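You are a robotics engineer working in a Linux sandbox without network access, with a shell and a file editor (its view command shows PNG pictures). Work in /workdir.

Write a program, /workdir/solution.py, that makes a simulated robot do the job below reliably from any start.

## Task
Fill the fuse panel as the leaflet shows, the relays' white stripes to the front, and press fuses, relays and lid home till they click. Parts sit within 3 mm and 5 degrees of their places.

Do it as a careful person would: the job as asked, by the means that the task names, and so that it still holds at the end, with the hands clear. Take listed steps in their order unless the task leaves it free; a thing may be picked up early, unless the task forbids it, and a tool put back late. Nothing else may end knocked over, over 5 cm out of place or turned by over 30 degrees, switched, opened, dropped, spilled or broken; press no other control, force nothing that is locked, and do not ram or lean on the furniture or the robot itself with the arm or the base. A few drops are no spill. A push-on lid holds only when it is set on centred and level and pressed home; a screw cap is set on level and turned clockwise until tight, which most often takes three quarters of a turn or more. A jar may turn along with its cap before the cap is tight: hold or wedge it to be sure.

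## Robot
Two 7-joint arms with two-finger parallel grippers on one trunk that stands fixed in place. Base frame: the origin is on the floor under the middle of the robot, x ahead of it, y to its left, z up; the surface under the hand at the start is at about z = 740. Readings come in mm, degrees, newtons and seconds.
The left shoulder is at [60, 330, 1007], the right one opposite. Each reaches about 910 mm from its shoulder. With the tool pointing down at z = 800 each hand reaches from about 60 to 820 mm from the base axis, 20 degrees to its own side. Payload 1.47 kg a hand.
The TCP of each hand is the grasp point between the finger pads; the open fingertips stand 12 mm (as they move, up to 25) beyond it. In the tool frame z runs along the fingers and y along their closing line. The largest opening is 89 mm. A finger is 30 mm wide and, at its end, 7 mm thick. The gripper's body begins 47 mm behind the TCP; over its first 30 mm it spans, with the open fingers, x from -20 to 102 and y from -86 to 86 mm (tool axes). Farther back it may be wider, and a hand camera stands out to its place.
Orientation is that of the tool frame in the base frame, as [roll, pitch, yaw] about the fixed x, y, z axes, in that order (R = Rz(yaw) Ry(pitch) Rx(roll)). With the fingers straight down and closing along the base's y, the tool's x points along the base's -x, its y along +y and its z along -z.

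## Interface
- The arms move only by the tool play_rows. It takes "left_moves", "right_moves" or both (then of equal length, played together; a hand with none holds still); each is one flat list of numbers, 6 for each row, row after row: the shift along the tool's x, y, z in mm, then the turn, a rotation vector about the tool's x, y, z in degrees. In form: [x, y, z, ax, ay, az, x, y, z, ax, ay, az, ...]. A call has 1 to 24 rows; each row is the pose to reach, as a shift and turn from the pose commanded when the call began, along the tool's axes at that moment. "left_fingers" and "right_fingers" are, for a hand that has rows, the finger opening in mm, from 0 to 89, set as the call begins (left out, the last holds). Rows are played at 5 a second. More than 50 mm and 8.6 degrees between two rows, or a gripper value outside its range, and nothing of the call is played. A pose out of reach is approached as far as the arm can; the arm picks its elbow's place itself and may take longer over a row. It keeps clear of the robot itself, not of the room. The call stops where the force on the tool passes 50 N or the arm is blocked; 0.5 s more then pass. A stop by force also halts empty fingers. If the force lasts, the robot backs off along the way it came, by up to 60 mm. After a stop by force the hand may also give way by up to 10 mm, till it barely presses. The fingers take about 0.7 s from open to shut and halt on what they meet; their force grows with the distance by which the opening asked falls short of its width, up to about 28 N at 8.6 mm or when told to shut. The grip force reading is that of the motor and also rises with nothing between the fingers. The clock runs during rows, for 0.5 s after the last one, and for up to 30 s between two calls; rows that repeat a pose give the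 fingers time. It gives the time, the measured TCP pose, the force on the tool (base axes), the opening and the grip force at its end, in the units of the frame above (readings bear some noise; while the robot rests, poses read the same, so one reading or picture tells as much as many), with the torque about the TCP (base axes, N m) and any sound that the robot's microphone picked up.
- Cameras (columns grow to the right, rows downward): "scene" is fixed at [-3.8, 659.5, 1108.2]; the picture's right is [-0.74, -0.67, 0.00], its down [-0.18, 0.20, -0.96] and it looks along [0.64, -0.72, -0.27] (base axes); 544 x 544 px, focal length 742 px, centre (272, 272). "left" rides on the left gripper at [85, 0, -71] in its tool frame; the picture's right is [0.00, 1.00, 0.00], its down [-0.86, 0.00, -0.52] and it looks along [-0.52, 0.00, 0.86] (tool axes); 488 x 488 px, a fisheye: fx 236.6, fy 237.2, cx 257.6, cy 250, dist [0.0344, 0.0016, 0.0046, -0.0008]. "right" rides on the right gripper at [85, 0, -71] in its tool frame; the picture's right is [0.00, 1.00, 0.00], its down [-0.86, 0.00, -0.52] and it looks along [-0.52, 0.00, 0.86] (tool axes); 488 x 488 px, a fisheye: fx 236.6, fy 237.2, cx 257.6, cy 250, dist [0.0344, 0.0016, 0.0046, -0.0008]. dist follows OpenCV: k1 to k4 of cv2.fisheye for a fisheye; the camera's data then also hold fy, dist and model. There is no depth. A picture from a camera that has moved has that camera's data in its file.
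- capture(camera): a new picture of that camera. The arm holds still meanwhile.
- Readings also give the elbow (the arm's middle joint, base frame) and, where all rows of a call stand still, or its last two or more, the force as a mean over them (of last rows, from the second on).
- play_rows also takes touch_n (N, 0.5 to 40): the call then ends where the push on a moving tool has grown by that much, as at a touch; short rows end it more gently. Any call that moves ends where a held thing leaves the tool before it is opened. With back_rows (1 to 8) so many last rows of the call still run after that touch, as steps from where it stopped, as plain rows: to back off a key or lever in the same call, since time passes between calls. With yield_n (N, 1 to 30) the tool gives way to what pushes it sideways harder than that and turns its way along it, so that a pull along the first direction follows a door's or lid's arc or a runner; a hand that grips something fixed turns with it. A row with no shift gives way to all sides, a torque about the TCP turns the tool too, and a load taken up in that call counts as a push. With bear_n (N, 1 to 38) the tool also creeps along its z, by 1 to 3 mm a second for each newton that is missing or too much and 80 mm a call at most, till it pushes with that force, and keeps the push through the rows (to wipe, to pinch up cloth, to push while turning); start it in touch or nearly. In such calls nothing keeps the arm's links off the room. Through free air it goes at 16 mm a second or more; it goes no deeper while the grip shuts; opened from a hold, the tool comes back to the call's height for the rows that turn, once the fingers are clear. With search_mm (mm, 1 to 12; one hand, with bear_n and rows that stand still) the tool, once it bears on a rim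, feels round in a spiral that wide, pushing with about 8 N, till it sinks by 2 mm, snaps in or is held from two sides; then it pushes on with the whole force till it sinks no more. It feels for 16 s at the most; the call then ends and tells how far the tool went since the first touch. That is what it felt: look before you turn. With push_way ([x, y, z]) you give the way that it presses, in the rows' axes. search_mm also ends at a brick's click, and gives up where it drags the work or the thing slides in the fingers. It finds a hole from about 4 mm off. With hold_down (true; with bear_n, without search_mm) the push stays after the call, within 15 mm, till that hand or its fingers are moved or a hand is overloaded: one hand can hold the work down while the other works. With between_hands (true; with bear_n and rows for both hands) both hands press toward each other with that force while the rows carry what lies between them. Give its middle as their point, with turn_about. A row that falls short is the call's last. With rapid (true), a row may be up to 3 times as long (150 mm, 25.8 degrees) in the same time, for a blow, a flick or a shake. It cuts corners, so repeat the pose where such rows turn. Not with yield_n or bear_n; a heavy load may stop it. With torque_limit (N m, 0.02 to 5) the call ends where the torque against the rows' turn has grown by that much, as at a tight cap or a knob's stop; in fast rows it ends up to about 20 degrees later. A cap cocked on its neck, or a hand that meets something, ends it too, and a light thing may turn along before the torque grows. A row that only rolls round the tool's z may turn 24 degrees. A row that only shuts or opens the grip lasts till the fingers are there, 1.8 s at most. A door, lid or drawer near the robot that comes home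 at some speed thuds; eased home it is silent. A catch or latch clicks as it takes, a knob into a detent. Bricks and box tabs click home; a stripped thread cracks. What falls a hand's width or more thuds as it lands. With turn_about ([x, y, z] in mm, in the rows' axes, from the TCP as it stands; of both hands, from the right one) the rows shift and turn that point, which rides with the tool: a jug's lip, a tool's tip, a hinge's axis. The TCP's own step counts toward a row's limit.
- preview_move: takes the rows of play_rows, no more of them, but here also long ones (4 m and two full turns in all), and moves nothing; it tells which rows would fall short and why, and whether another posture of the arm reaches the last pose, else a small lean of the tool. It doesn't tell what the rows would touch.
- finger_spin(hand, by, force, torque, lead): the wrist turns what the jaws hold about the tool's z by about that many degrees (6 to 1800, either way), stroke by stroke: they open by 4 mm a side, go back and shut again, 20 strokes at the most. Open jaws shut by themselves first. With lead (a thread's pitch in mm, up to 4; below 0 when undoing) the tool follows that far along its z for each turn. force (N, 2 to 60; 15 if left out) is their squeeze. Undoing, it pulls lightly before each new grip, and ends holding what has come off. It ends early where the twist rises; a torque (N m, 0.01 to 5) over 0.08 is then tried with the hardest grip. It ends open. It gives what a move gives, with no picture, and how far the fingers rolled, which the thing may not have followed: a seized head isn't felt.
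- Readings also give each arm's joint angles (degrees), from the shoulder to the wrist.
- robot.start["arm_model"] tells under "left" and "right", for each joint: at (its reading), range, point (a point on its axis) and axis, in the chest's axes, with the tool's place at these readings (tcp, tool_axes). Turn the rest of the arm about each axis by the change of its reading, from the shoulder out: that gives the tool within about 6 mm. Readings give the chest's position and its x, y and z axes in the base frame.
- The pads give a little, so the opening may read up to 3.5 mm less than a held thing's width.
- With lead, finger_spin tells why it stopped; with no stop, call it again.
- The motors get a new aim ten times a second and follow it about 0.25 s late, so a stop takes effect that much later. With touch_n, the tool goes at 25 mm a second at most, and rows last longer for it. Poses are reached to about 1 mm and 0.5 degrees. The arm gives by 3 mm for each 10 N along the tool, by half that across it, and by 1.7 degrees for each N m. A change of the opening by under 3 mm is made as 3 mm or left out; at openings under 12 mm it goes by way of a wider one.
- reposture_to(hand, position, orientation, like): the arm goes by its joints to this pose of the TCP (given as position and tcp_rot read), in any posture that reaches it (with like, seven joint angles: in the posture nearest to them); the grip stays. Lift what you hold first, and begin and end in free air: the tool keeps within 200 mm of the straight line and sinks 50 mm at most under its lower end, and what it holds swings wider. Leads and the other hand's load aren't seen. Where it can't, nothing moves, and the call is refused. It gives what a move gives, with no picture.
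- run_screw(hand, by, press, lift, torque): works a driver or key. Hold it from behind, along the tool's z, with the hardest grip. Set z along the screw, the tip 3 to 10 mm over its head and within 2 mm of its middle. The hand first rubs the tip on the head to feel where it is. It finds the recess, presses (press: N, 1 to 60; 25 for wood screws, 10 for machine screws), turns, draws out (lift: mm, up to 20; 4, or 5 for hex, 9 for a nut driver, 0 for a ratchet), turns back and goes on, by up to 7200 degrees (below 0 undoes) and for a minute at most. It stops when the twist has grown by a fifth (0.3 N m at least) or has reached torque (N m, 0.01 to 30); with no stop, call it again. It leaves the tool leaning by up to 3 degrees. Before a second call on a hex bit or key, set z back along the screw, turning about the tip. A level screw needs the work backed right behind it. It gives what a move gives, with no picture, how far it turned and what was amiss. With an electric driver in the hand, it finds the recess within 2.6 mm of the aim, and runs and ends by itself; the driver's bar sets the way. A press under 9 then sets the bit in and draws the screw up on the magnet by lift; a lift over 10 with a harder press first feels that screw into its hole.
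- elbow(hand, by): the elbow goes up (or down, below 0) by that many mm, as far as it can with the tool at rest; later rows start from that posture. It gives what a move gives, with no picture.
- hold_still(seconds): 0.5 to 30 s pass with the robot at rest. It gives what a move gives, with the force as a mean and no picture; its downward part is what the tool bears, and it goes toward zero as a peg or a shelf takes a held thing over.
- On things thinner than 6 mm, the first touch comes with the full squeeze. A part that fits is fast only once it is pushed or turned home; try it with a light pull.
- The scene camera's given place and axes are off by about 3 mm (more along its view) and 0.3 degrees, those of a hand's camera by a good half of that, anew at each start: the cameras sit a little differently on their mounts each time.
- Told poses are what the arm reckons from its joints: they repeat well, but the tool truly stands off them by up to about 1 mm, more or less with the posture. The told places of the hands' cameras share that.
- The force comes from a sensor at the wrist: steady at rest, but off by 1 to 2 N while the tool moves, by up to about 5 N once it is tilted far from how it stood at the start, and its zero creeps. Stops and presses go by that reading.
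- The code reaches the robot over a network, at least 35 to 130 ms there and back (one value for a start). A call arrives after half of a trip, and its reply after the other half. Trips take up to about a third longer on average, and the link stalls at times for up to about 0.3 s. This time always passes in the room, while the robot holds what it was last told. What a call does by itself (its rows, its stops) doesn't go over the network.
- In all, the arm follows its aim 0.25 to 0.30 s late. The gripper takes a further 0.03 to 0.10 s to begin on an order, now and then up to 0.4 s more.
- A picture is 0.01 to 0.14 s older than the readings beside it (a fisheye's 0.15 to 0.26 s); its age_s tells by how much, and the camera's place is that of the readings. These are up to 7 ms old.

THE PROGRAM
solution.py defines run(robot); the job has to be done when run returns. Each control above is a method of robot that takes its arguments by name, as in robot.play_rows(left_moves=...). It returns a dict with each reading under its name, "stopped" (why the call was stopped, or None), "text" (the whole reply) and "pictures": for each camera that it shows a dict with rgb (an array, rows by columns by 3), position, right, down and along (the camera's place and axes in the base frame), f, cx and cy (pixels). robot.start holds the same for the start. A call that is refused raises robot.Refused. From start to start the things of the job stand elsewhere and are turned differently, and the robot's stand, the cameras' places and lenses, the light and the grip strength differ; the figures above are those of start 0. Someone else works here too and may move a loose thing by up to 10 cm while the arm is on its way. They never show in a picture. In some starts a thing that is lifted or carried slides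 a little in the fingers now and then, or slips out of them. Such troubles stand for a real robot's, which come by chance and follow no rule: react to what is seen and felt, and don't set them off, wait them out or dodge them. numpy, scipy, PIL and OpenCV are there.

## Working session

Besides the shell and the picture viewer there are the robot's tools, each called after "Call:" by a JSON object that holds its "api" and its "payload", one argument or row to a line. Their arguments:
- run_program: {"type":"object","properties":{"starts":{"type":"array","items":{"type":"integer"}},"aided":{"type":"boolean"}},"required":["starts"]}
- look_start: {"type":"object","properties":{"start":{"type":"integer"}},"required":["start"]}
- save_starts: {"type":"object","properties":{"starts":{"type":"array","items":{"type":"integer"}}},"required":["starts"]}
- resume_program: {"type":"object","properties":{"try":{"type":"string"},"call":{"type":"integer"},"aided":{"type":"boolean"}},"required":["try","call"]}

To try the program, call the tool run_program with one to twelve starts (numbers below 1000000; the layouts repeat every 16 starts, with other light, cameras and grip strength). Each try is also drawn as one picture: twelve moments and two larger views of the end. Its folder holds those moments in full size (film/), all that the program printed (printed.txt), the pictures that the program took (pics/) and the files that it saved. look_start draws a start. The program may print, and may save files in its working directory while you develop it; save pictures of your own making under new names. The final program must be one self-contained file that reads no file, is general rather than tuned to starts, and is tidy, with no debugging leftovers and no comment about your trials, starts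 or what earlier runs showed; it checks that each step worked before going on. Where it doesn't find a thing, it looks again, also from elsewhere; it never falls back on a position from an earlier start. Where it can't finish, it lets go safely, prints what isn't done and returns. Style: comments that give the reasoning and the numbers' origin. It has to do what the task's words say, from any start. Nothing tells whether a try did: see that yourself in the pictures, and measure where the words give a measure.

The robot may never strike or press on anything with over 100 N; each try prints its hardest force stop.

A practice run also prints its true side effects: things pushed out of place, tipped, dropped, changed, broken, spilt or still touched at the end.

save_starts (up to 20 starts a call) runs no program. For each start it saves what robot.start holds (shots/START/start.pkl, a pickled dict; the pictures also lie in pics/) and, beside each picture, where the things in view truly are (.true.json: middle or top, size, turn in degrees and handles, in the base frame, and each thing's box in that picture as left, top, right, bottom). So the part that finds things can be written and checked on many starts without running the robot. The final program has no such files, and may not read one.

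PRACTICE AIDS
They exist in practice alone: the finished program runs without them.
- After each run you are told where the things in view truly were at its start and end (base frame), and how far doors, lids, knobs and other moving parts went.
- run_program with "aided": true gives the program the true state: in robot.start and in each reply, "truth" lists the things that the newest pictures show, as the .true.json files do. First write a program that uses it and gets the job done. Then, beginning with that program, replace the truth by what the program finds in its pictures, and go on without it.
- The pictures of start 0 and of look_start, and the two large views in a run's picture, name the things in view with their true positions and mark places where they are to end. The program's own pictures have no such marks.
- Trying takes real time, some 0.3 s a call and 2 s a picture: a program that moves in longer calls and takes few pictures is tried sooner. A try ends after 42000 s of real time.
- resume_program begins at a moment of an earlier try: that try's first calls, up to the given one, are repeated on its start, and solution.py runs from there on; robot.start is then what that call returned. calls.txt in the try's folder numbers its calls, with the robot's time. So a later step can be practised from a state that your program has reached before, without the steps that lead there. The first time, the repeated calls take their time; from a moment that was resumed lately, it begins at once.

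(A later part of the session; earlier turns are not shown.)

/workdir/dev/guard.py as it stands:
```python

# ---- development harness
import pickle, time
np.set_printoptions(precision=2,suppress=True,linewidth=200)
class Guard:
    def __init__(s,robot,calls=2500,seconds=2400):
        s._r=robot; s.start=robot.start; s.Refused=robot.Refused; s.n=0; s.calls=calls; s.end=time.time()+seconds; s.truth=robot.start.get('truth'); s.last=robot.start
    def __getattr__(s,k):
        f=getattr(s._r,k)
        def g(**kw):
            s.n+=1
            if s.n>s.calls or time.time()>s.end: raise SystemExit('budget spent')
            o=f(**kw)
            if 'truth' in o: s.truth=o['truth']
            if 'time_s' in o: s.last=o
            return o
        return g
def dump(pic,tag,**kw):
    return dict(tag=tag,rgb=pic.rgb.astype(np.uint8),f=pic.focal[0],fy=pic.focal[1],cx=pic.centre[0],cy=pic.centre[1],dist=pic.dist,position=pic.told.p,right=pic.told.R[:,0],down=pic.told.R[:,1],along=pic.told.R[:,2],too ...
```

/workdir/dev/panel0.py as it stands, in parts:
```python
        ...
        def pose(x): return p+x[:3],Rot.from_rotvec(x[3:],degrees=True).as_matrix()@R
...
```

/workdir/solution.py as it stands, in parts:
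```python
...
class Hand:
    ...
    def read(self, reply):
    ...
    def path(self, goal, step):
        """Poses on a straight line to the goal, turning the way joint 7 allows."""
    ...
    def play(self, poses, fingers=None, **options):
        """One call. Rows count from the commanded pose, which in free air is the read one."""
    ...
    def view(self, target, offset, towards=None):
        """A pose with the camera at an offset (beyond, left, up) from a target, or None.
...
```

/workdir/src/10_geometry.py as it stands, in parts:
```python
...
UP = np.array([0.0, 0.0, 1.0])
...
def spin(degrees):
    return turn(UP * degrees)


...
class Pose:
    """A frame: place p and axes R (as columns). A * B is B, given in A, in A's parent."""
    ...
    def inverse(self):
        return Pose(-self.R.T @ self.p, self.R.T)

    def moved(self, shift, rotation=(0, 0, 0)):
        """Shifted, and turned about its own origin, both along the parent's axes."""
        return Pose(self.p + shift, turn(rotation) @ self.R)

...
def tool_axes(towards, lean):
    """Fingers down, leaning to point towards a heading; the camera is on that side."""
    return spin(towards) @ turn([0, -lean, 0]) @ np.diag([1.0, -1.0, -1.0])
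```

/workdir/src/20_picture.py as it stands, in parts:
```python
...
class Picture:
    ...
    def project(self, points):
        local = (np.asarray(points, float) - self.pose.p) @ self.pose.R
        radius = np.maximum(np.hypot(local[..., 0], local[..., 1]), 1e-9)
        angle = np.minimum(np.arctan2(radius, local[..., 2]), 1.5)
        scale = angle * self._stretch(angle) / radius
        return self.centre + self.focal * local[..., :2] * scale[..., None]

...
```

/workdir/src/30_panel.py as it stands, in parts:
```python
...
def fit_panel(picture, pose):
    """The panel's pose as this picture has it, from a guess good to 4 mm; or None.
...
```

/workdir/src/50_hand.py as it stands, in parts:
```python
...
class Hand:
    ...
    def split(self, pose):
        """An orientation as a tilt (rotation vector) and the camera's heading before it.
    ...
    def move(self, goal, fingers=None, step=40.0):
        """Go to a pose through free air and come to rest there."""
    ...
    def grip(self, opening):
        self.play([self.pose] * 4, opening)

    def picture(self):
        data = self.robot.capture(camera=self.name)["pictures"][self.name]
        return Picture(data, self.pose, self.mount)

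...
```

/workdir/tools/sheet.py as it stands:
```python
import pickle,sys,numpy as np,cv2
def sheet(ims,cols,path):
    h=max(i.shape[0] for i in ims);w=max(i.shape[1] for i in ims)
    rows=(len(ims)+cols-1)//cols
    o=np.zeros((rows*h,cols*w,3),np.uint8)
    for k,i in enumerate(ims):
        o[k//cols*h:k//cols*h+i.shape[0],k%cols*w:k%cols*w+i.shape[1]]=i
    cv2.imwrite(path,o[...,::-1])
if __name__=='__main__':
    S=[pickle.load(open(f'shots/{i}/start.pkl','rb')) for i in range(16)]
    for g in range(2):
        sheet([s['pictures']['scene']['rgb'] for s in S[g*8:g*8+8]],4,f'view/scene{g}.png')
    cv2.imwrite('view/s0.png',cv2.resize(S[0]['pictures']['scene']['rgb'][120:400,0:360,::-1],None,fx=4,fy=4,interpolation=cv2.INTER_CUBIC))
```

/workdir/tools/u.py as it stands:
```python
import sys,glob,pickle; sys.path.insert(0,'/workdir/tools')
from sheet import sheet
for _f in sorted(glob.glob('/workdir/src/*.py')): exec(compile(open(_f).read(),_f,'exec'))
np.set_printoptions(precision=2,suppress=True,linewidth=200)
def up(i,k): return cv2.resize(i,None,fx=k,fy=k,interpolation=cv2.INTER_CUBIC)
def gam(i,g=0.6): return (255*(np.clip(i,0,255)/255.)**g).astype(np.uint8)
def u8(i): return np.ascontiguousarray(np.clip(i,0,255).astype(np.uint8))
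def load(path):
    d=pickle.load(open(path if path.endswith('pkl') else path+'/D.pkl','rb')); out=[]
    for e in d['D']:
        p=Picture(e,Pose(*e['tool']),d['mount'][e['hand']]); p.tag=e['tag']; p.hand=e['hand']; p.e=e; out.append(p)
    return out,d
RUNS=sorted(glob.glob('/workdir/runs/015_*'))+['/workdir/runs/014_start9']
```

View /workdir/view/a.png

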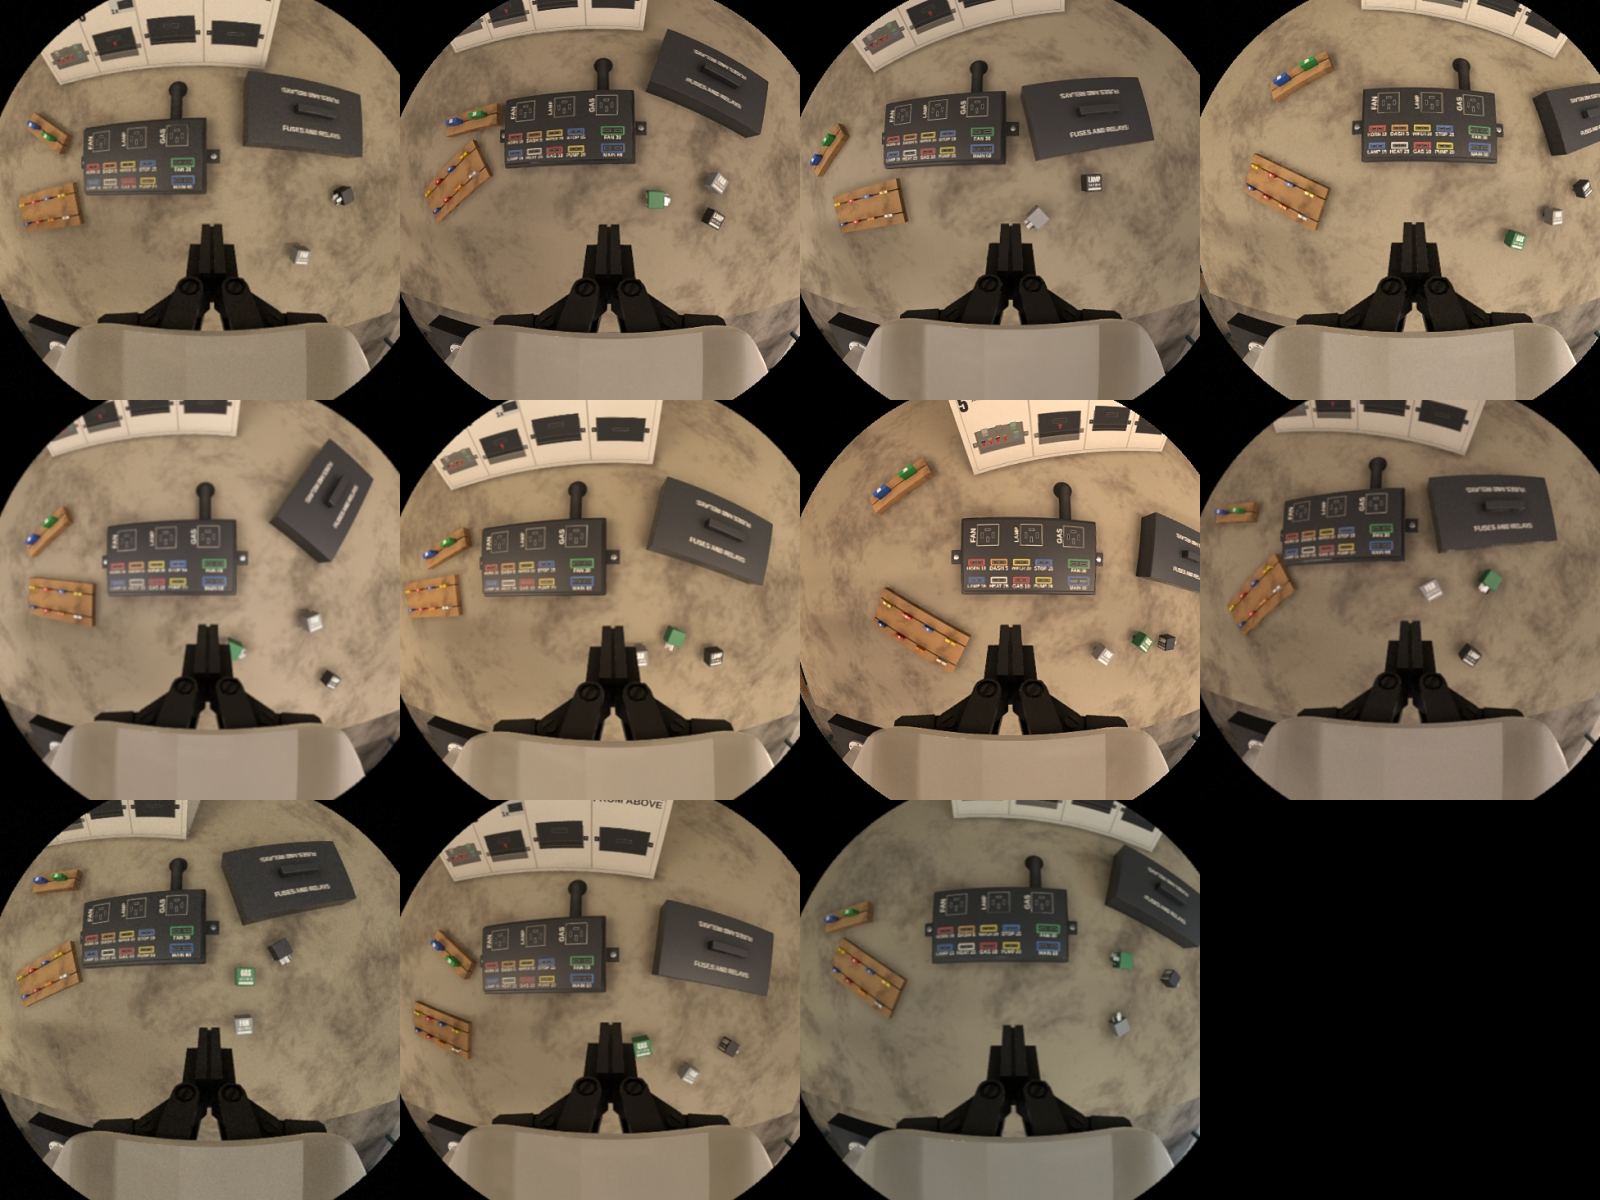

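View /workdir/view/b.png

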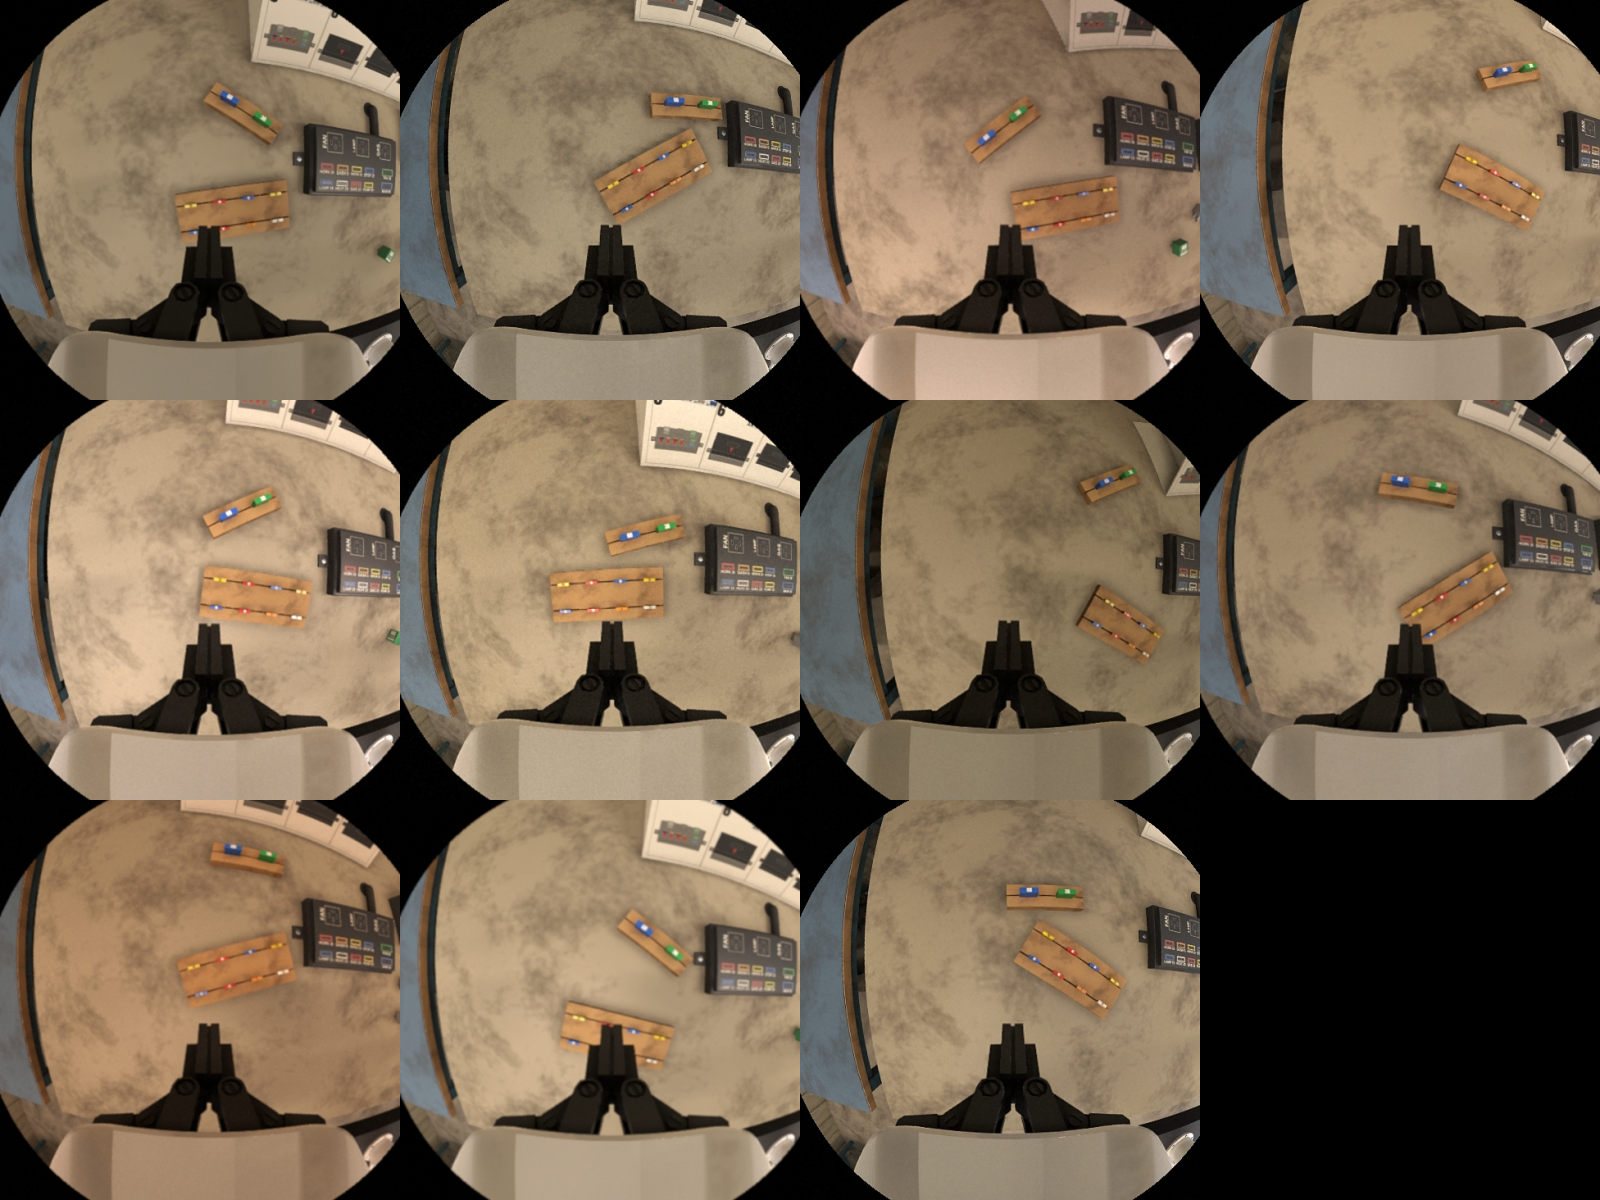

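```bash
cd /workdir; cat > mk.sh <<'EOF'
#!/bin/bash
# usage: mk.sh dev/file.py  -> solution.py = src + guard + file
cat src/*.py dev/guard.py "$1" > solution.py
EOF
chmod +x mk.sh; cat > dev/e1.py <<'EOF'
def run(robot):
    robot=Guard(robot,40,200)
    h=Hand.__new__(Hand)
    R=Hand(robot,'right') if 'right_position' in robot.start else None
    print(R.pose.p,R.joints)
    v=R.view(np.array([781,-336,788.]),np.array([0,0,190.]),-19)
    print(v.p,v.R)
    for k in range(2):
        R.play(R.path(v,40)); print(R.text)
    print(robot.start.get('arm_model'))
EOF
./mk.sh dev/e1.py
```

```text
(no output)
```

Call:
{"api": "resume_program", "payload": {
  "try": "runs/015_start1",
  "call": 42,
  "aided": true
}}

```text
start 1: the program ran to its end; ended at 69 s after 2 calls; force stops 0; side effects: none; picture: runs/016_start1/film.png
truly, at the start (base frame, mm): grey relay middle [599.0, -334.0, 759.0], turned -123.0 degrees; black relay middle [536.0, -332.0, 759.0], turned -117.0 degrees; green relay middle [570.0, -230.0, 754.0], turned -92.0 degrees; green maxi fuse middle [730.0, 88.0, 764.0], turned -88.0 degrees; blue maxi fuse middle [728.0, 148.0, 764.0], turned -88.0 degrees; red blade fuse middle [615.0, 206.0, 757.0], turned -61.0 degrees; orange blade fuse middle [600.0, 144.0, 757.0], turned -61.0 degrees; yellow blade fuse middle [660.0, 126.0, 757.0], turned -61.0 degrees; blue blade fuse middle [554.0, 224.0, 757.0], turned -61.0 degrees; blue blade fuse middle [638.0, 166.0, 757.0], turned -61.0 degrees; white blade fuse middle [622.0, 104.0, 757.0], turned -61.0 degrees; red blade fuse middle [577.0, 184.0, 757.0], turned -61.0 degrees; yellow blade fuse middle [593.0, 246.0, 757.0], turned -61.0 degrees; panel lid middle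 [781.0, -336.0, 772.0], turned -109.0 degrees; long fuse holder middle [607.0, 175.0, 747.0], turned -61.0 degrees
truly, at the end (base frame, mm): grey relay middle [599.0, -334.0, 759.0], turned -123.0 degrees; black relay middle [536.0, -332.0, 759.0], turned -117.0 degrees; green relay middle [570.0, -230.0, 754.0], turned -92.0 degrees; green maxi fuse middle [730.0, 88.0, 764.0], turned -88.0 degrees; blue maxi fuse middle [728.0, 148.0, 764.0], turned -88.0 degrees; red blade fuse middle [615.0, 206.0, 757.0], turned -61.0 degrees; orange blade fuse middle [600.0, 144.0, 757.0], turned -61.0 degrees; yellow blade fuse middle [660.0, 126.0, 757.0], turned -61.0 degrees; blue blade fuse middle [554.0, 224.0, 757.0], turned -61.0 degrees; blue blade fuse middle [638.0, 166.0, 757.0], turned -61.0 degrees; white blade fuse middle [622.0, 104.0, 757.0], turned -61.0 degrees; red blade fuse middle [577.0, 184.0, 757.0], turned -61.0 degrees; yellow blade fuse middle [593.0, 246.0, 757.0], turned -61.0 degrees; panel lid middle [781.0, -336.0, 772.0], turned -109.0 degrees; long fuse holder middle [607.0, 175.0, 747.0], turned -61.0 degrees; leaflet middle [1003.0, -12.0, 873.0], turned -93.0 degrees
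llow a turn about the tool's z of: [0.0, -360.0]
chest position: [0.1, -0.0, 1007.0]
chest axes: [[1.0, 0.0, 0.0], [0.0, 1.0, 0.0], [0.0, 0.0, 1.0]]
time_s: 69.4
left_position: [450.4, 379.6, 979.8]
left_tcp_rot: [179.9, -10.0, 0.1]
left_wrist_force: [0.0, 0.1, -0.1]
left_torque: [-0.01, 0.0, -0.01]
left_width: 0.0
left_grasp_force: 23.0
left_joint angles: [-0.4, -22.7, -6.9, 139.8, -1.7, 52.9, -6.1]
left_elbow: [-4.9, 336.0, 1296.8]
right_position: [701.9, -318.6, 873.5]
right_tcp_rot: [178.9, -19.6, -13.7]
right_wrist_force: [0.4, 0.1, 0.7]
right_torque: [0.0, 0.1, -0.02]
right_width: 0.0
right_grasp_force: 22.7
right_joint angles: [20.5, 80.6, -96.9, 39.7, -89.8, -82.0, 174.1]
right_elbow: [348.1, -278.0, 1060.9]
right hand out of reach, approached as far as the arm can: row 1 (row 1: joint 7 at its end (1 is at the shoulder); short by 30.0 mm and 5.0 degrees)
right joints allow a turn about the tool's z of: [0.0, -360.0]
chest position: [0.1, -0.0, 1007.0]
chest axes: [[1.0, 0.0, 0.0], [0.0, 1.0, 0.0], [0.0, 0.0, 1.0]]
{'left': {'at': [35.97, -26.74, -16.56, 127.19, -7.48, 78.71, -157.43], 'range': [[-175.0, 175.0], [-116.0, 118.0], [-175.0, 175.0], [-3.0, 181.0], [-175.0, 175.0], [-95.0, 178.0], [-175.0, 175.0]], 'point': [[60.0, 330.0, 0.0], [60.0, 330.0, 0.0], [-46.7, 407.4, 261.7], [-1.5, 393.1, 284.3], [326.4, 267.7, 292.4], [326.4, 267.7, 292.4], [396.5, 238.5, 195.3]], 'axis': [[0.0, 0.0, -1.0], [0.5874, 0.8093, 0.0], [0.3641, -0.2643, -0.8931], [0.3571, 0.9252, -0.1282], [-0.9053, 0.3766, 0.1964], [0.384, 0.9233, -0.0005], [0.0007, 0.0003, 1.0]], 'slides': [False, False, False, False, False, False, False], 'tcp': [396.4, 238.5, 45.6], 'tool_axes': [[-1.0, 0.0002, 0.0007], [0.0002, 1.0, -0.0003], [-0.0007, -0.0003, -1.0]]}, 'right': {'at': [82.49, -24.28, -50.02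, 121.5, -18.97, 75.46, -139.98], 'range': [[-175.0, 175.0], [-116.0, 118.0], [-175.0, 175.0], [-3.0, 181.0], [-175.0, 175.0], [-95.0, 178.0], [-175.0, 175.0]], 'point': [[60.0, -330.0, 0.0], [60.0, -330.0, 0.0], [44.3, -449.5, 267.1], [88.2, -424.2, 281.0], [372.3, -218.4, 265.9], [372.3, -218.4, 265.9], [430.5, -169.5, 168.9]], 'axis': [[0.0, 0.0, 1.0], [-0.9914, 0.1307, 0.0], [-0.0537, -0.4077, 0.9115], [-0.5457, 0.7765, 0.3151], [0.7411, 0.6227, -0.251], [-0.6432, 0.7657, 0.0005], [-0.0002, 0.0004, -1.0]], 'slides': [False, False, False, False, False, False, False], 'tcp': [430.4, -169.5, 19.1], 'tool_axes': [[-1.0, -0.0001, 0.0002], [-0.0001, 1.0, 0.0004], [-0.0002, 0.0004, -1.0]]}}
```

```bash
cd /workdir; python3 -c "
exec(open('tools/u.py').read())
for r in ('runs/015_start1','runs/015_start4'):
  P,d=load(r)
  for p in P: print(p.tag[:6],p.hand[0],p.tool.p.round(),round(p.tool.yaw),round(np.degrees(np.arccos(-p.tool.R[2,2]))),p.e['q'].round())
"; cat runs/013_start0/solution.py | tail -40
```

```text
survey r [ 558. -450.  973.] 1 22 [ 37.  -9. -51. 130.  -2.  34. -14.]
survey r [ 558. -150.  973.] 0 22 [ 43.  -2. -21. 125. -15.  37.  33.]
survey l [558. 249. 971.] 0 22 [  3.  -7.   7. 132.  -6.  34.  14.]
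survey l [559.  50. 973.] 0 22 [ 14.   8.  19. 114. -21.  42.  47.]
calib r [641. -56. 868.] -23 22 [ 50.  32. -24.  98.  -8.  39.  60.]
calib r [ 622. -105.  838.] 22 38 [ 21.  24.  -2. 128. -16. -10.  14.]
calib r [650. -94. 875.] 22 15 [ 10.  28.  13. 101. -10.  38.   7.]
calib r [ 670. -126.  869.] 67 22 [-14.  35.  33.  98.   0.  39. -55.]
grey r r [ 565. -251.  840.] -1 3 [ -2.  16.  11. 120.  -6.  41.  14.]
grey r r [ 513. -334.  805.] -1 55 [ 33.  36. -36. 160. -10. -66.  22.]
grey r r [ 565. -416.  840.] 0 3 [-47.  20.  38. 120. -18.  42.   3.]
black  r [ 502. -250.  840.] 0 3 [-36.   8.  46. 134. -10.  38.  18.]
black  r [ 514. -331.  832.] 171 91 [ 62.  92. -47. 149.  39. -94.  71.]
black  r [ 502. -415.  840.] 0 3 [  37.   67.  -85.  104. -108.  -79.  116.]
green  r [ 521. -156.  840.] 11 3 [  62.   69.  -82.   90. -110.  -80.  144.]
green  r [ 490. -246.  805.] 11 57 [ 76.  73. -67. 160. -16. -81.  67.]
green  r [ 554. -317.  839.] 11 3 [  42.   69.  -82.   89. -109.  -81.  124.]
survey r [ 558. -450.  973.] 0 22 [ -4.  -5. -11. 130.   8.  35. -21.]
survey r [ 557. -150.  972.] 0 22 [  8.  -2.  14. 125. -13.  37.  31.]
survey l [559. 249. 974.] 0 22 [ 20.  -7. -10. 131.  -9.  34.  17.]
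survey l [557.  50. 972.] 0 22 [ 30.   7.   3. 114. -19.  41.  45.]
calib r [645. -11. 869.] -20 22 [ 25.  35.  10.  89. -33.  46.  73.]
calib r [628. -58. 838.] 26 38 [ 18.  28.   1. 117. -58.  -5.  52.]
calib r [654. -46. 875.] 26 15 [ -4.  37.  36.  93. -30.  44.  18.]
calib r [677. -78. 868.] 70 22 [-22.  48.  52.  90. -26.  45. -38.]
grey r r [ 527. -114.  839.] 16 3 [-14.  21.  41. 119. -21.  44.  24.]
grey r r [ 500. -206.  806.] 16 55 [ 46.  35. -32. 159.  -8. -66.  20.]
grey r r [ 572. -271.  839.] 16 3 [-33.  21.  41. 119. -20.  43.   4.]
black  r [ 420. -180.  840.] 10 3 [-28.  -8.  52. 146.   9.  36.   6.]
black  r [ 449. -343.  839.] 10 3 [-37.  -5.  35. 146.   6.  36. -17.]
green  r [ 554. -206.  840.] 5 3 [-21.  19.  37. 120. -18.  42.  22.]
green  r [ 510. -291.  805.] 5 55 [ 42.  37. -39. 160. -10. -67.  25.]
green  r [ 568. -370.  840.] 5 3 [-41.  19.  38. 120. -16.  42.   2.]
panel  r [ 667. -304.  879.] 9 22 [-32.  24.  36. 114. -23.  26.   8.]
calib l [682.  23. 868.] -74 22 [ 27.  41.  -7.  80.  29.  49. -69.]
calib l [630.   9. 838.] -29 38 [ 39.  31.  -4. 113.  48.  -3. -42.]
calib l [656.  -6. 876.] -29 15 [ 54.  41. -33.  85.  29.  46. -16.]
calib l [643. -42. 869.] 15 22 [ 71.  51. -49.  82.  25.  47.  40.]
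green  l [696. 216. 820.] -9 29 [ 34.  34. -22. 110.  41.  11. -29.]
orange l [527. 115. 823.] 32 10 [ 83.  31. -58. 122.  26.  39.  42.]
            k=max(1,int(h//4))
            for t in (np.arange(k)-(k-1)/2)*6:
                C.append([u+n[0]*d-n[1]*t,v+n[1]*d+n[0]*t,0]); N.append([n[0],n[1],0]); K.append(INK['white' if kind=='relay' else col]); Wd.append(w)
    return map(np.array,(C,N,K,Wd))
def fit_panel(pic,p,R,reach=(4,2,1.2),prior=.5):
    C,N,K,Wd=strips(); T=np.cross([0,0,1.],N); img=pic['rgb'].astype(np.float32)
    for r in reach:
        t=np.arange(-r-2.4,r+2.41,.2); s=np.linspace(-2,2,5)
        X=C[:,None,None]+t[None,:,None,None]*N[:,None,None]+s[None,None,:,None]*T[:,None,None]
        pr=np.einsum('ntsc,nc->nt',sample(img,project(pic,X@R.T+p)),K)/5
        k=np.arange(-2.4,2.41,.2); sg=Wd[:,None]*.5
        ker=(1-(k/sg)**2)*np.exp(-.5*(k/sg)**2); ker-=ker.mean(1,keepdims=True); ker/=np.linalg.norm(ker,axis=1,keepdims=True)
        win=np.lib.stride_tricks.sliding_window_view(pr,len(k),1)
        c=np.einsum('ntk,nk->nt',win,ker); j=np.clip(c.argmax(1),1,c.shape[1]-2); i=np.arange(len(C))
        q=c[i,j]/(win[i,j].std(1)*np.sqrt(len(k))+1e-6)
        a,b,d=c[i,j-1],c[i,j],c[i,j+1]
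        off=t[12+j]+.2*np.clip(.5*(a-d)/np.minimum(a-2*b+d,-1e-6),-1,1)
        ok=(q>.7)&(b>25)&(b>=a)&(b>=d)
        Y=(C+off[:,None]*N)[ok]; uv=project(pic,Y@R.T+p); tn=project(pic,(Y+T[ok])@R.T+p)-uv
        nn=np.stack([-tn[:,1],tn[:,0]],1)/np.linalg.norm(tn,axis=1,keepdims=True)
        def pose(x): return p+x[:3],Rot.from_rotvec(x[3:],degrees=True).as_matrix()@R
        def res(x):
            pp,RR=pose(x); return np.r_[((project(pic,C[ok]@RR.T+pp)-uv)*nn).sum(1),RR[:2,2]*57.3/prior*.15]
        o=least_squares(res,np.zeros(6),loss='cauchy',f_scale=.15*r); p,R=pose(o.x)
    return p,R,ok.sum(),np.median(abs(o.fun))
def yaw_of(R): return np.degrees(np.arctan2(R[1,0],R[0,0]))

def run(robot):
    L=Arm(robot,'left')
    P=[]; log=[]
    def shot(a,tag):
        p=a.pic(); P.append((tag,a.n,a.p.copy(),a.R.copy(),a.w,p)); pickle.dump(P,open('P.pkl','wb'))
    def f(v): return ' '.join('%.1f'%x for x in v)
    Rt=L.R.copy(); tcp=np.array([631.23-2.2,52.3+.6,805.22])
    L.go(tcp+[0,0,10],Rt); L.go(tcp+[0,0,10],Rt,hold=3); L.say('over'); c=np.zeros(3)
    for k in range(26):
        d=np.array([L.F[0]*.25,L.F[1]*.3,-1.5]); c+=d
        L.by(d); print(f(c),'|',f(L.p-tcp),'F',f(L.F),'r',f(Rot.from_matrix(L.R@Rt.T).as_rotvec(degrees=True)),L.extra() or '')
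        if L.F[2]>36: break
    shot(L,'home')
```

```bash
cd /workdir; head -26 runs/015_start0/calls.txt | tr '\n' ';'; python3 -c "
exec(open('tools/u.py').read())
P,d=load('runs/015_start4')
ims=[]
for p in P:
    if 'relay' in p.tag:
        c=[t['centre'] for t in d['T'] if t['name']==p.tag][0]
        u=p.project(np.array(c)).astype(int); ims.append(up(u8(p.rgb)[u[1]-45:u[1]+45,u[0]-45:u[0]+45],4))
sheet(ims,4,'view/a.png')
"
```

```text
1 5.4 s play_rows;2 6.3 s play_rows;3 11.7 s play_rows;4 12.7 s play_rows;5 14.0 s play_rows;6 14.1 s capture;7 16.6 s play_rows;8 16.7 s capture;9 19.0 s play_rows;10 20.7 s play_rows;11 20.8 s capture;12 22.9 s play_rows;13 23.0 s capture;14 25.6 s play_rows;15 31.2 s play_rows;16 31.3 s capture;17 34.2 s play_rows;18 34.3 s capture;19 35.9 s play_rows;20 35.9 s capture;21 38.1 s play_rows;22 38.2 s capture;23 41.1 s play_rows;24 41.1 s capture;25 42.9 s play_rows;26 43.0 s capture;
```

View /workdir/view/a.png

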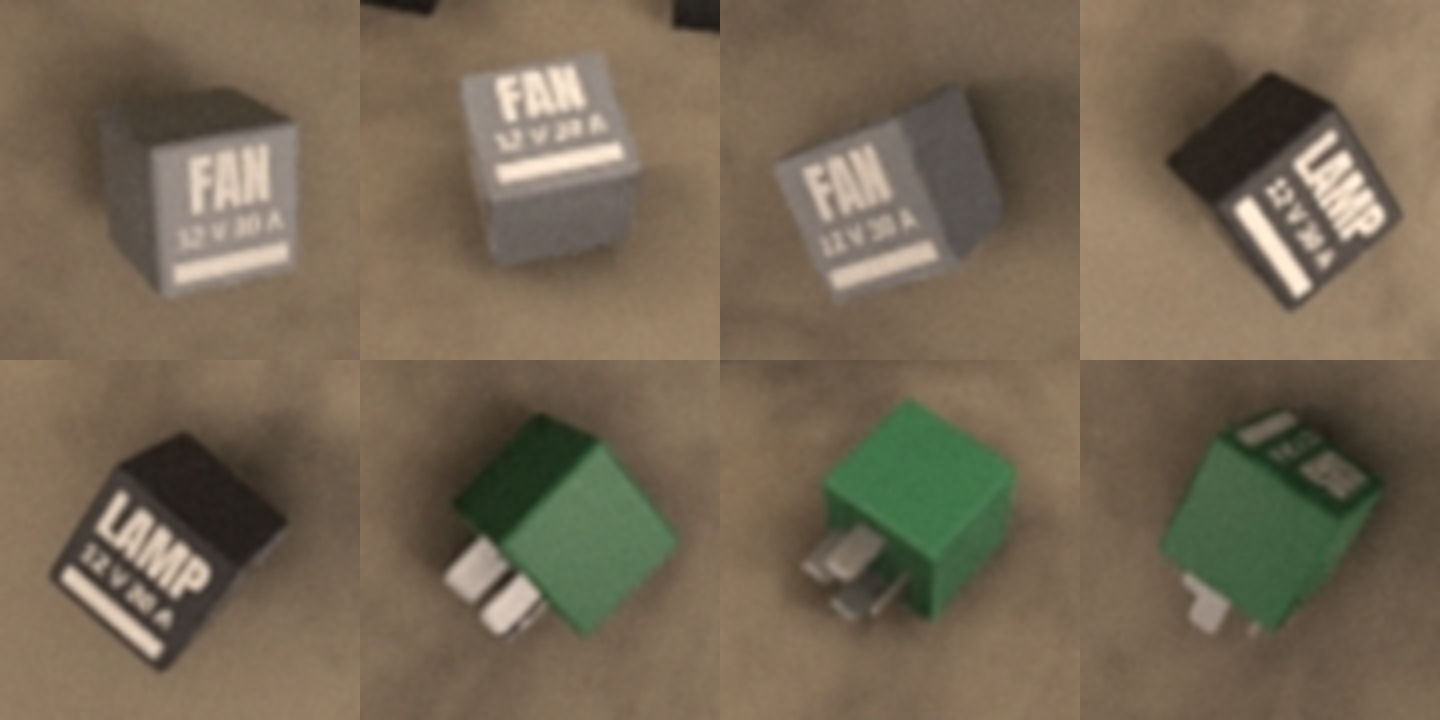

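```bash
cd /workdir; cat >> dev/guard.py <<'EOF'
def fm(v,d=1): return ' '.join(('%%.%df'%d)%x for x in np.ravel(v))
def extra(h): return '; '.join(l for l in h.text.split('\n') if not l.startswith(('left_','right_','chest','time_s')))[:200]
class Rec:
    def __init__(s,robot,*hands): s.D=[]; s.r=robot; s.h=hands
    def shot(s,h,tag):
        p=h.picture(); s.D.append(dump(p,tag,hand=h.name,width=h.width,q=h.joints,truth=s.r.truth))
        pickle.dump(dict(D=s.D,mount={h.name:h.mount for h in s.h}),open('D.pkl','wb')); return p
    def tr(s,name):
        return [(t['centre'],t['yaw'],t.get('tilt')) for t in s.r.truth if t['name']==name]
EOF
cat > dev/e2.py <<'EOF'
def run(robot):
    robot=Guard(robot,300,400)
    R=Hand(robot,'right'); R.mount=np.array([0.12,-0.11,-0.98,0.06,-0.09,-0.03]); rec=Rec(robot,R)
    panel=Pose([639.32,-31.28,776],spin(-90.16))
    part=Pose([468,-312,778],spin(-98))   # top
    G=Pose([0,-2,4],tool_axes(90,10))     # tool in part
    R.move((part*G).moved(UP*90),50); rec.shot(R,'pre90')
    R.move((part*G).moved(UP*40)); rec.shot(R,'pre40')
    R.move(part*G); rec.shot(R,'pre0'); R.grip(0); print('w',R.width,fm(R.force),extra(R)); rec.shot(R,'grip')
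    G=part.inverse()*R.pose
    R.move(R.pose.moved(UP*70)); rec.shot(R,'held'); print(rec.tr('grey relay'))
    home=panel*Pose([-66,30.5,26])
    R.move((home*G).moved(UP*70)); 
    R.move((home*G).moved(UP*20)); p=rec.shot(R,'over'); print(rec.tr('grey relay'),fm(home.p)); f=fit_panel(p,panel); print(f and (fm(f.p),f.yaw))
    F0=R.force.copy()
    for k in range(24):
        F=R.force-F0
        R.play([R.pose.moved([.25*F[0],.3*F[1],-1.5-F[2]/3.3*0])]); print(fm(R.pose.p-(home*G).p),'F',fm(R.force-F0),extra(R))
        if R.force[2]-F0[2]>8: break
    rec.shot(R,'end')
EOF
./mk.sh dev/e2.py
```

```text
(no output)
```

Call:
{"api": "resume_program", "payload": {
  "try": "runs/015_start0",
  "call": 19,
  "aided": true
}}

```text
start 0: the program ran to its end; ended at 56 s after 25 calls; force stops 0; side effects: fb relay is still touched; picture: runs/017_start0/film.png
truly, at the start (base frame, mm): grey relay middle [468.0, -312.0, 759.0], turned -98.0 degrees; black relay middle [576.0, -398.0, 754.0], turned 116.0 degrees; green relay middle [446.0, -157.0, 759.0], turned -120.0 degrees; green maxi fuse middle [696.0, 168.0, 764.0], turned -122.0 degrees; blue maxi fuse middle [728.0, 219.0, 764.0], turned -122.0 degrees; red blade fuse middle [567.0, 234.0, 757.0], turned -82.0 degrees; orange blade fuse middle [529.0, 182.0, 757.0], turned -82.0 degrees; yellow blade fuse middle [579.0, 143.0, 757.0], turned -82.0 degrees; blue blade fuse middle [517.0, 273.0, 757.0], turned -82.0 degrees; blue blade fuse middle [573.0, 188.0, 757.0], turned -82.0 degrees; white blade fuse middle [536.0, 137.0, 757.0], turned -82.0 degrees; red blade fuse middle [523.0, 228.0, 757.0], turned -82.0 degrees; yellow blade fuse middle [560.0, 279.0, 757.0],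 turned -82.0 degrees; panel lid middle [714.0, -313.0, 772.0], turned -92.0 degrees; long fuse holder middle [548.0, 208.0, 747.0], turned -82.0 degrees; short fuse holder middle [712.0, 194.0, 750.0], turned -122.0 degrees
truly, at the end (base frame, mm): grey relay middle [671.0, 34.0, 795.0], turned -90.0 degrees; black relay middle [576.0, -398.0, 754.0], turned 116.0 degrees; green relay middle [446.0, -157.0, 759.0], turned -120.0 degrees; green maxi fuse middle [696.0, 168.0, 764.0], turned -122.0 degrees; blue maxi fuse middle [728.0, 219.0, 764.0], turned -122.0 degrees; red blade fuse middle [567.0, 234.0, 757.0], turned -82.0 degrees; orange blade fuse middle [529.0, 182.0, 757.0], turned -82.0 degrees; yellow blade fuse middle [579.0, 143.0, 757.0], turned -82.0 degrees; blue blade fuse middle [517.0, 273.0, 757.0], turned -82.0 degrees; blue blade fuse middle [573.0, 188.0, 757.0], turned -82.0 degrees; white blade fuse middle [536.0, 137.0, 757.0], turned -82.0 degrees; red blade fuse middle [523.0, 228.0, 757.0], turned -82.0 degrees; yellow blade fuse middle [560.0, 279.0, 757.0], turned -82.0 degrees; panel lid middle [714.0, -313.0, 772.0], turned -92.0 degrees; short fuse holder middle [712.0, 194.0, 750.0], turned -122.0 degrees; long fuse holder middle [548.0, 208.0, 747.0], turned -82.0 degrees
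w 28.1 -0.2 -0.3 0.4 right joints allow a turn about the tool's z of: [160.0, -230.0]
[([468.0, -312.0, 830.0], -98.0, 1)]
[([670.0, 34.0, 804.0], -90.0, 1)] 670.0 34.6 802.0
('638.8 -30.9 775.8', np.float64(-90.17479642770836))
0.1 -0.0 19.0 F 0.0 0.0 0.0 right joints allow a turn about the tool's z of: [150.0, -230.0]
0.1 -0.1 17.7 F 0.0 0.1 0.1 right joints allow a turn about the tool's z of: [150.0, -230.0]
0.2 0.1 15.4 F -0.1 0.0 0.0 right joints allow a turn about the tool's z of: [150.0, -230.0]
0.0 -0.2 14.1 F 0.1 -0.1 0.1 right joints allow a turn about the tool's z of: [150.0, -230.0]
0.0 -0.1 12.7 F 0.1 0.0 -0.1 right joints allow a turn about the tool's z of: [150.0, -230.0]
0.1 -0.3 11.9 F 0.1 -0.2 -0.1 right joints allow a turn about the tool's z of: [150.0, -230.0]
0.3 -0.0 11.6 F -0.4 -0.4 2.9 right joints allow a turn about the tool's z of: [150.0, -230.0]
0.6 0.1 11.6 F -1.2 -0.9 4.4 right joints allow a turn about the tool's z of: [150.0, -230.0]
0.5 0.1 11.6 F -0.3 -0.2 5.3 right joints allow a turn about the tool's z of: [160.0, -230.0]
0.5 0.1 11.6 F -1.7 -1.0 7.7 right joints allow a turn about the tool's z of: [160.0, -230.0]
0.5 0.1 11.6 F -2.0 -1.2 9.1 right joints allow a turn about the tool's z of: [160.0, -230.0]
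```

```bash
cd /workdir; sed -i "s/('left_','right_','chest','time_s')/('left_','right_','chest','time_s','left joints','right joints')/" dev/guard.py; python3 -c "
exec(open('tools/u.py').read())
P,d=load('runs/017_start0')
sheet([up(u8(p.rgb)[130:330,160:360],2.5) for p in P[1:]],3,'view/a.png'); print([p.tag for p in P])
"
```

```text
['pre90', 'pre40', 'pre0', 'grip', 'held', 'over', 'end']
```

View /workdir/view/a.png

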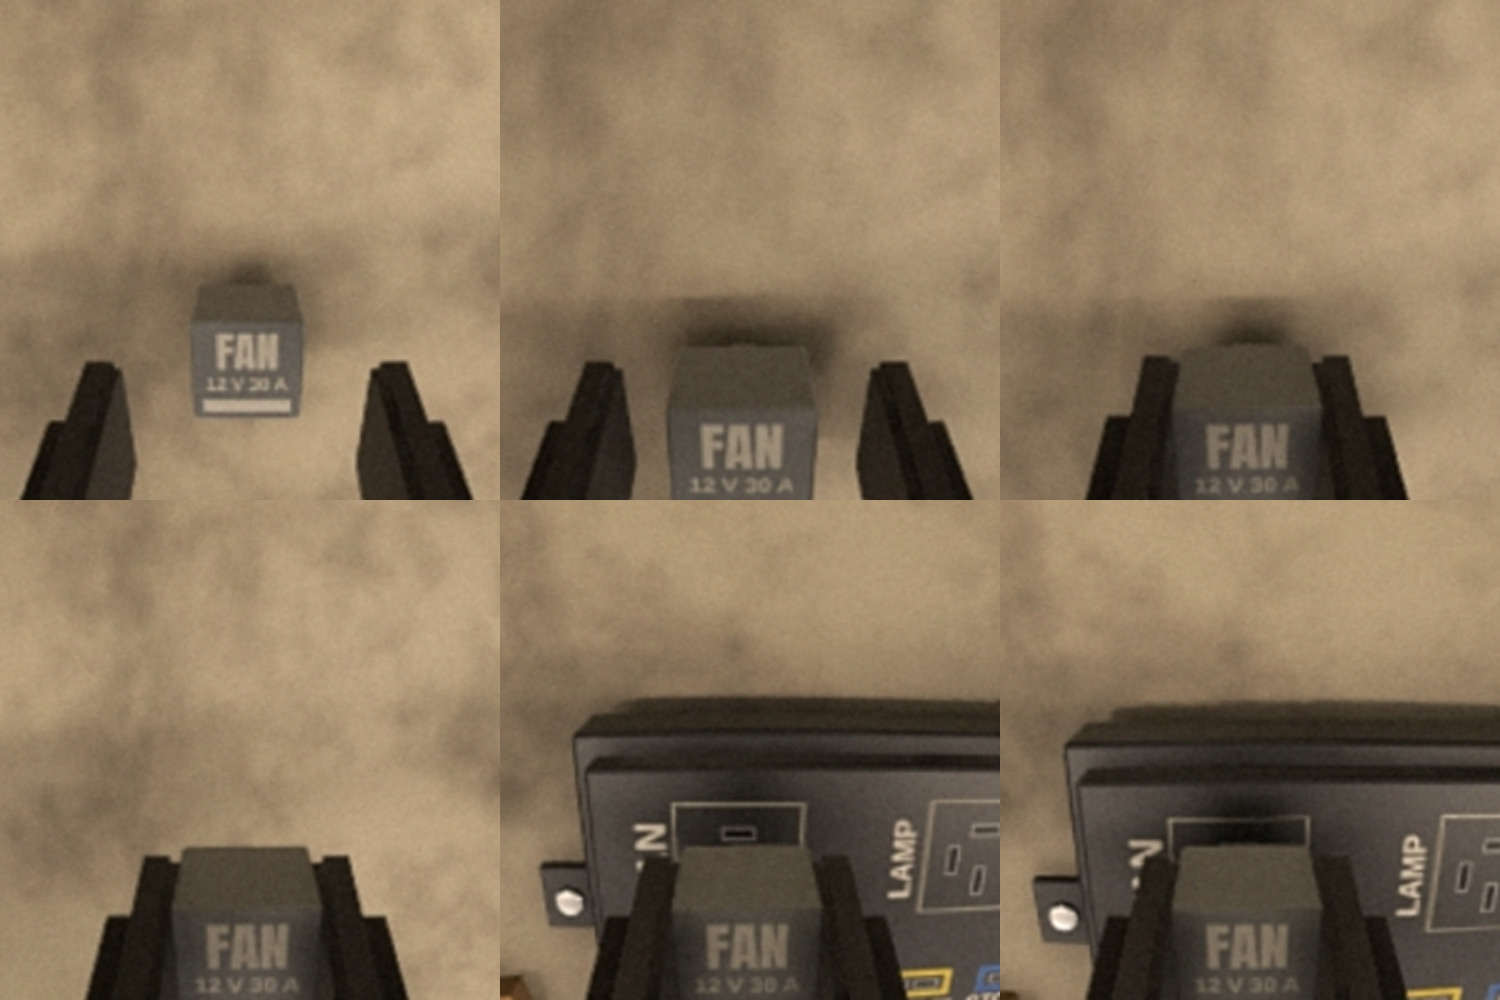

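```bash
cd /workdir; tail -16 runs/017_start0/calls.txt | tr '\n' ';'; cat > dev/e3.py <<'EOF'
def run(robot):
    robot=Guard(robot,300,400)
    R=Hand(robot,'right'); rec=Rec(robot,R)
    P0=R.pose; print(fm(P0.p)); F0=R.force.copy()
    z0=P0.p[2]-20.3
    for dx,dy in [(-3,0),(-2,0),(-1.5,0),(-1,0),(-.5,0),(0,0),(1,0),(2,0),(-1,-2),(-1,-1),(-1,1),(-1,2)]:
        g=Pose(P0.p+[dx,dy,-5],P0.R)
        R.move(g); R.move(g); a=R.pose.p-P0.p
        out=''
        for k,d in enumerate(([0,0,-2.5],[0,0,-1.5],[-.3,-.1,-2],[-.4,-.2,-2],[-.4,-.2,-2])):
            R.play([R.pose.moved(d)]); out+=' | %.1f %.1f'%(R.pose.p[2]-z0,R.force[2]-F0[2])
        print(fm(a[:2]),'>',fm((R.pose.p-P0.p)[:2]),out,fm(R.force[:2]),extra(R))
        R.play([R.pose.moved([1.1,.5,12])]*2)
EOF
./mk.sh dev/e3.py
```

```text
29 43.7 s capture;30 46.6 s play_rows;31 47.8 s play_rows;32 47.9 s capture;33 48.7 s play_rows;34 49.4 s play_rows;35 50.2 s play_rows;36 51.0 s play_rows;37 51.7 s play_rows;38 52.5 s play_rows;39 53.3 s play_rows;40 54.0 s play_rows;41 54.8 s play_rows;42 55.6 s play_rows;43 56.4 s play_rows;44 56.4 s capture;
```

Call:
{"api": "resume_program", "payload": {
  "try": "runs/017_start0",
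  "call": 31
}}

```text
start 0: the program ran to its end; ended at 129 s after 96 calls; force stops 0; side effects: fb relay is still touched; picture: runs/018_start0/film.png
truly, at the start (base frame, mm): grey relay middle [468.0, -312.0, 759.0], turned -98.0 degrees; black relay middle [576.0, -398.0, 754.0], turned 116.0 degrees; green relay middle [446.0, -157.0, 759.0], turned -120.0 degrees; green maxi fuse middle [696.0, 168.0, 764.0], turned -122.0 degrees; blue maxi fuse middle [728.0, 219.0, 764.0], turned -122.0 degrees; red blade fuse middle [567.0, 234.0, 757.0], turned -82.0 degrees; orange blade fuse middle [529.0, 182.0, 757.0], turned -82.0 degrees; yellow blade fuse middle [579.0, 143.0, 757.0], turned -82.0 degrees; blue blade fuse middle [517.0, 273.0, 757.0], turned -82.0 degrees; blue blade fuse middle [573.0, 188.0, 757.0], turned -82.0 degrees; white blade fuse middle [536.0, 137.0, 757.0], turned -82.0 degrees; red blade fuse middle [523.0, 228.0, 757.0], turned -82.0 degrees; yellow blade fuse middle [560.0, 279.0, 757.0], turned -82.0 degrees; panel lid middle [714.0, -313.0, 772.0], turned -92.0 degrees; long fuse holder middle [548.0, 208.0, 747.0], turned -82.0 degrees; short fuse holder middle [712.0, 194.0, 750.0], turned -122.0 degrees
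truly, at the end (base frame, mm): grey relay middle [669.0, 35.0, 801.0], turned -91.0 degrees; black relay middle [576.0, -398.0, 754.0], turned 116.0 degrees; green relay middle [446.0, -157.0, 759.0], turned -120.0 degrees; green maxi fuse middle [696.0, 168.0, 764.0], turned -122.0 degrees; blue maxi fuse middle [728.0, 219.0, 764.0], turned -122.0 degrees; red blade fuse middle [567.0, 234.0, 757.0], turned -82.0 degrees; orange blade fuse middle [529.0, 182.0, 757.0], turned -82.0 degrees; yellow blade fuse middle [579.0, 143.0, 757.0], turned -82.0 degrees; blue blade fuse middle [517.0, 273.0, 757.0], turned -82.0 degrees; blue blade fuse middle [573.0, 188.0, 757.0], turned -82.0 degrees; white blade fuse middle [536.0, 137.0, 757.0], turned -82.0 degrees; red blade fuse middle [523.0, 228.0, 757.0], turned -82.0 degrees; yellow blade fuse middle [560.0, 279.0, 757.0], turned -82.0 degrees; panel lid middle [714.0, -313.0, 772.0], turned -92.0 degrees; short fuse holder middle [712.0, 194.0, 750.0], turned -122.0 degrees; long fuse holder middle [548.0, 208.0, 747.0], turned -82.0 degrees
668.1 33.9 826.1
-3.2 0.2 > -2.9 0.2  | 13.0 0.2 | 11.7 0.2 | 11.3 3.0 | 11.3 5.0 | 11.3 7.9 -1.9 -1.1 
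-1.7 0.0 > -1.7 0.0  | 12.7 -0.1 | 11.3 0.1 | 11.3 2.9 | 11.3 4.7 | 11.3 7.1 -1.0 -1.5 
-1.8 0.0 > -0.4 1.2  | 12.4 0.1 | 11.0 0.2 | 10.2 1.4 | 9.6 2.5 | 8.8 3.7 1.6 1.8 
-0.6 -0.2 > -1.1 0.9  | 13.2 0.1 | 11.6 -0.1 | 10.2 0.8 | 10.1 2.1 | 8.8 2.7 3.2 2.8 
-0.7 0.3 > -0.1 -0.2  | 13.1 -0.1 | 11.7 0.0 | 11.2 2.9 | 11.2 5.7 | 11.2 8.0 -1.2 -0.6 
0.2 0.4 > -0.6 1.2  | 12.1 0.0 | 11.3 0.2 | 11.0 2.8 | 8.8 2.7 | 8.5 4.1 0.7 2.6 
1.3 -0.1 > 1.2 0.1  | 12.5 0.1 | 11.3 -0.1 | 11.3 2.3 | 11.4 5.2 | 11.3 7.6 -1.2 -1.0 
1.9 0.0 > 2.2 0.4  | 12.6 0.2 | 11.5 0.0 | 11.3 2.9 | 11.3 4.9 | 11.3 7.4 -1.9 -1.2 
-1.4 -1.6 > -0.9 -1.2  | 12.3 0.2 | 11.2 0.4 | 11.2 3.2 | 11.2 5.2 | 11.2 7.7 -1.2 -1.4 
-0.8 -1.0 > -0.9 -0.8  | 12.7 -0.1 | 11.6 0.0 | 11.3 3.1 | 11.3 5.3 | 11.3 7.7 -1.6 -1.1 
-1.1 0.7 > -0.5 1.2  | 12.2 0.2 | 11.2 -0.1 | 10.0 1.3 | 9.0 3.5 | 8.6 4.3 1.8 1.5 
-0.5 1.7 > -0.4 1.6  | 12.9 0.1 | 11.7 -0.1 | 10.0 0.6 | 9.5 2.5 | 8.8 4.4 0.9 0.9
```

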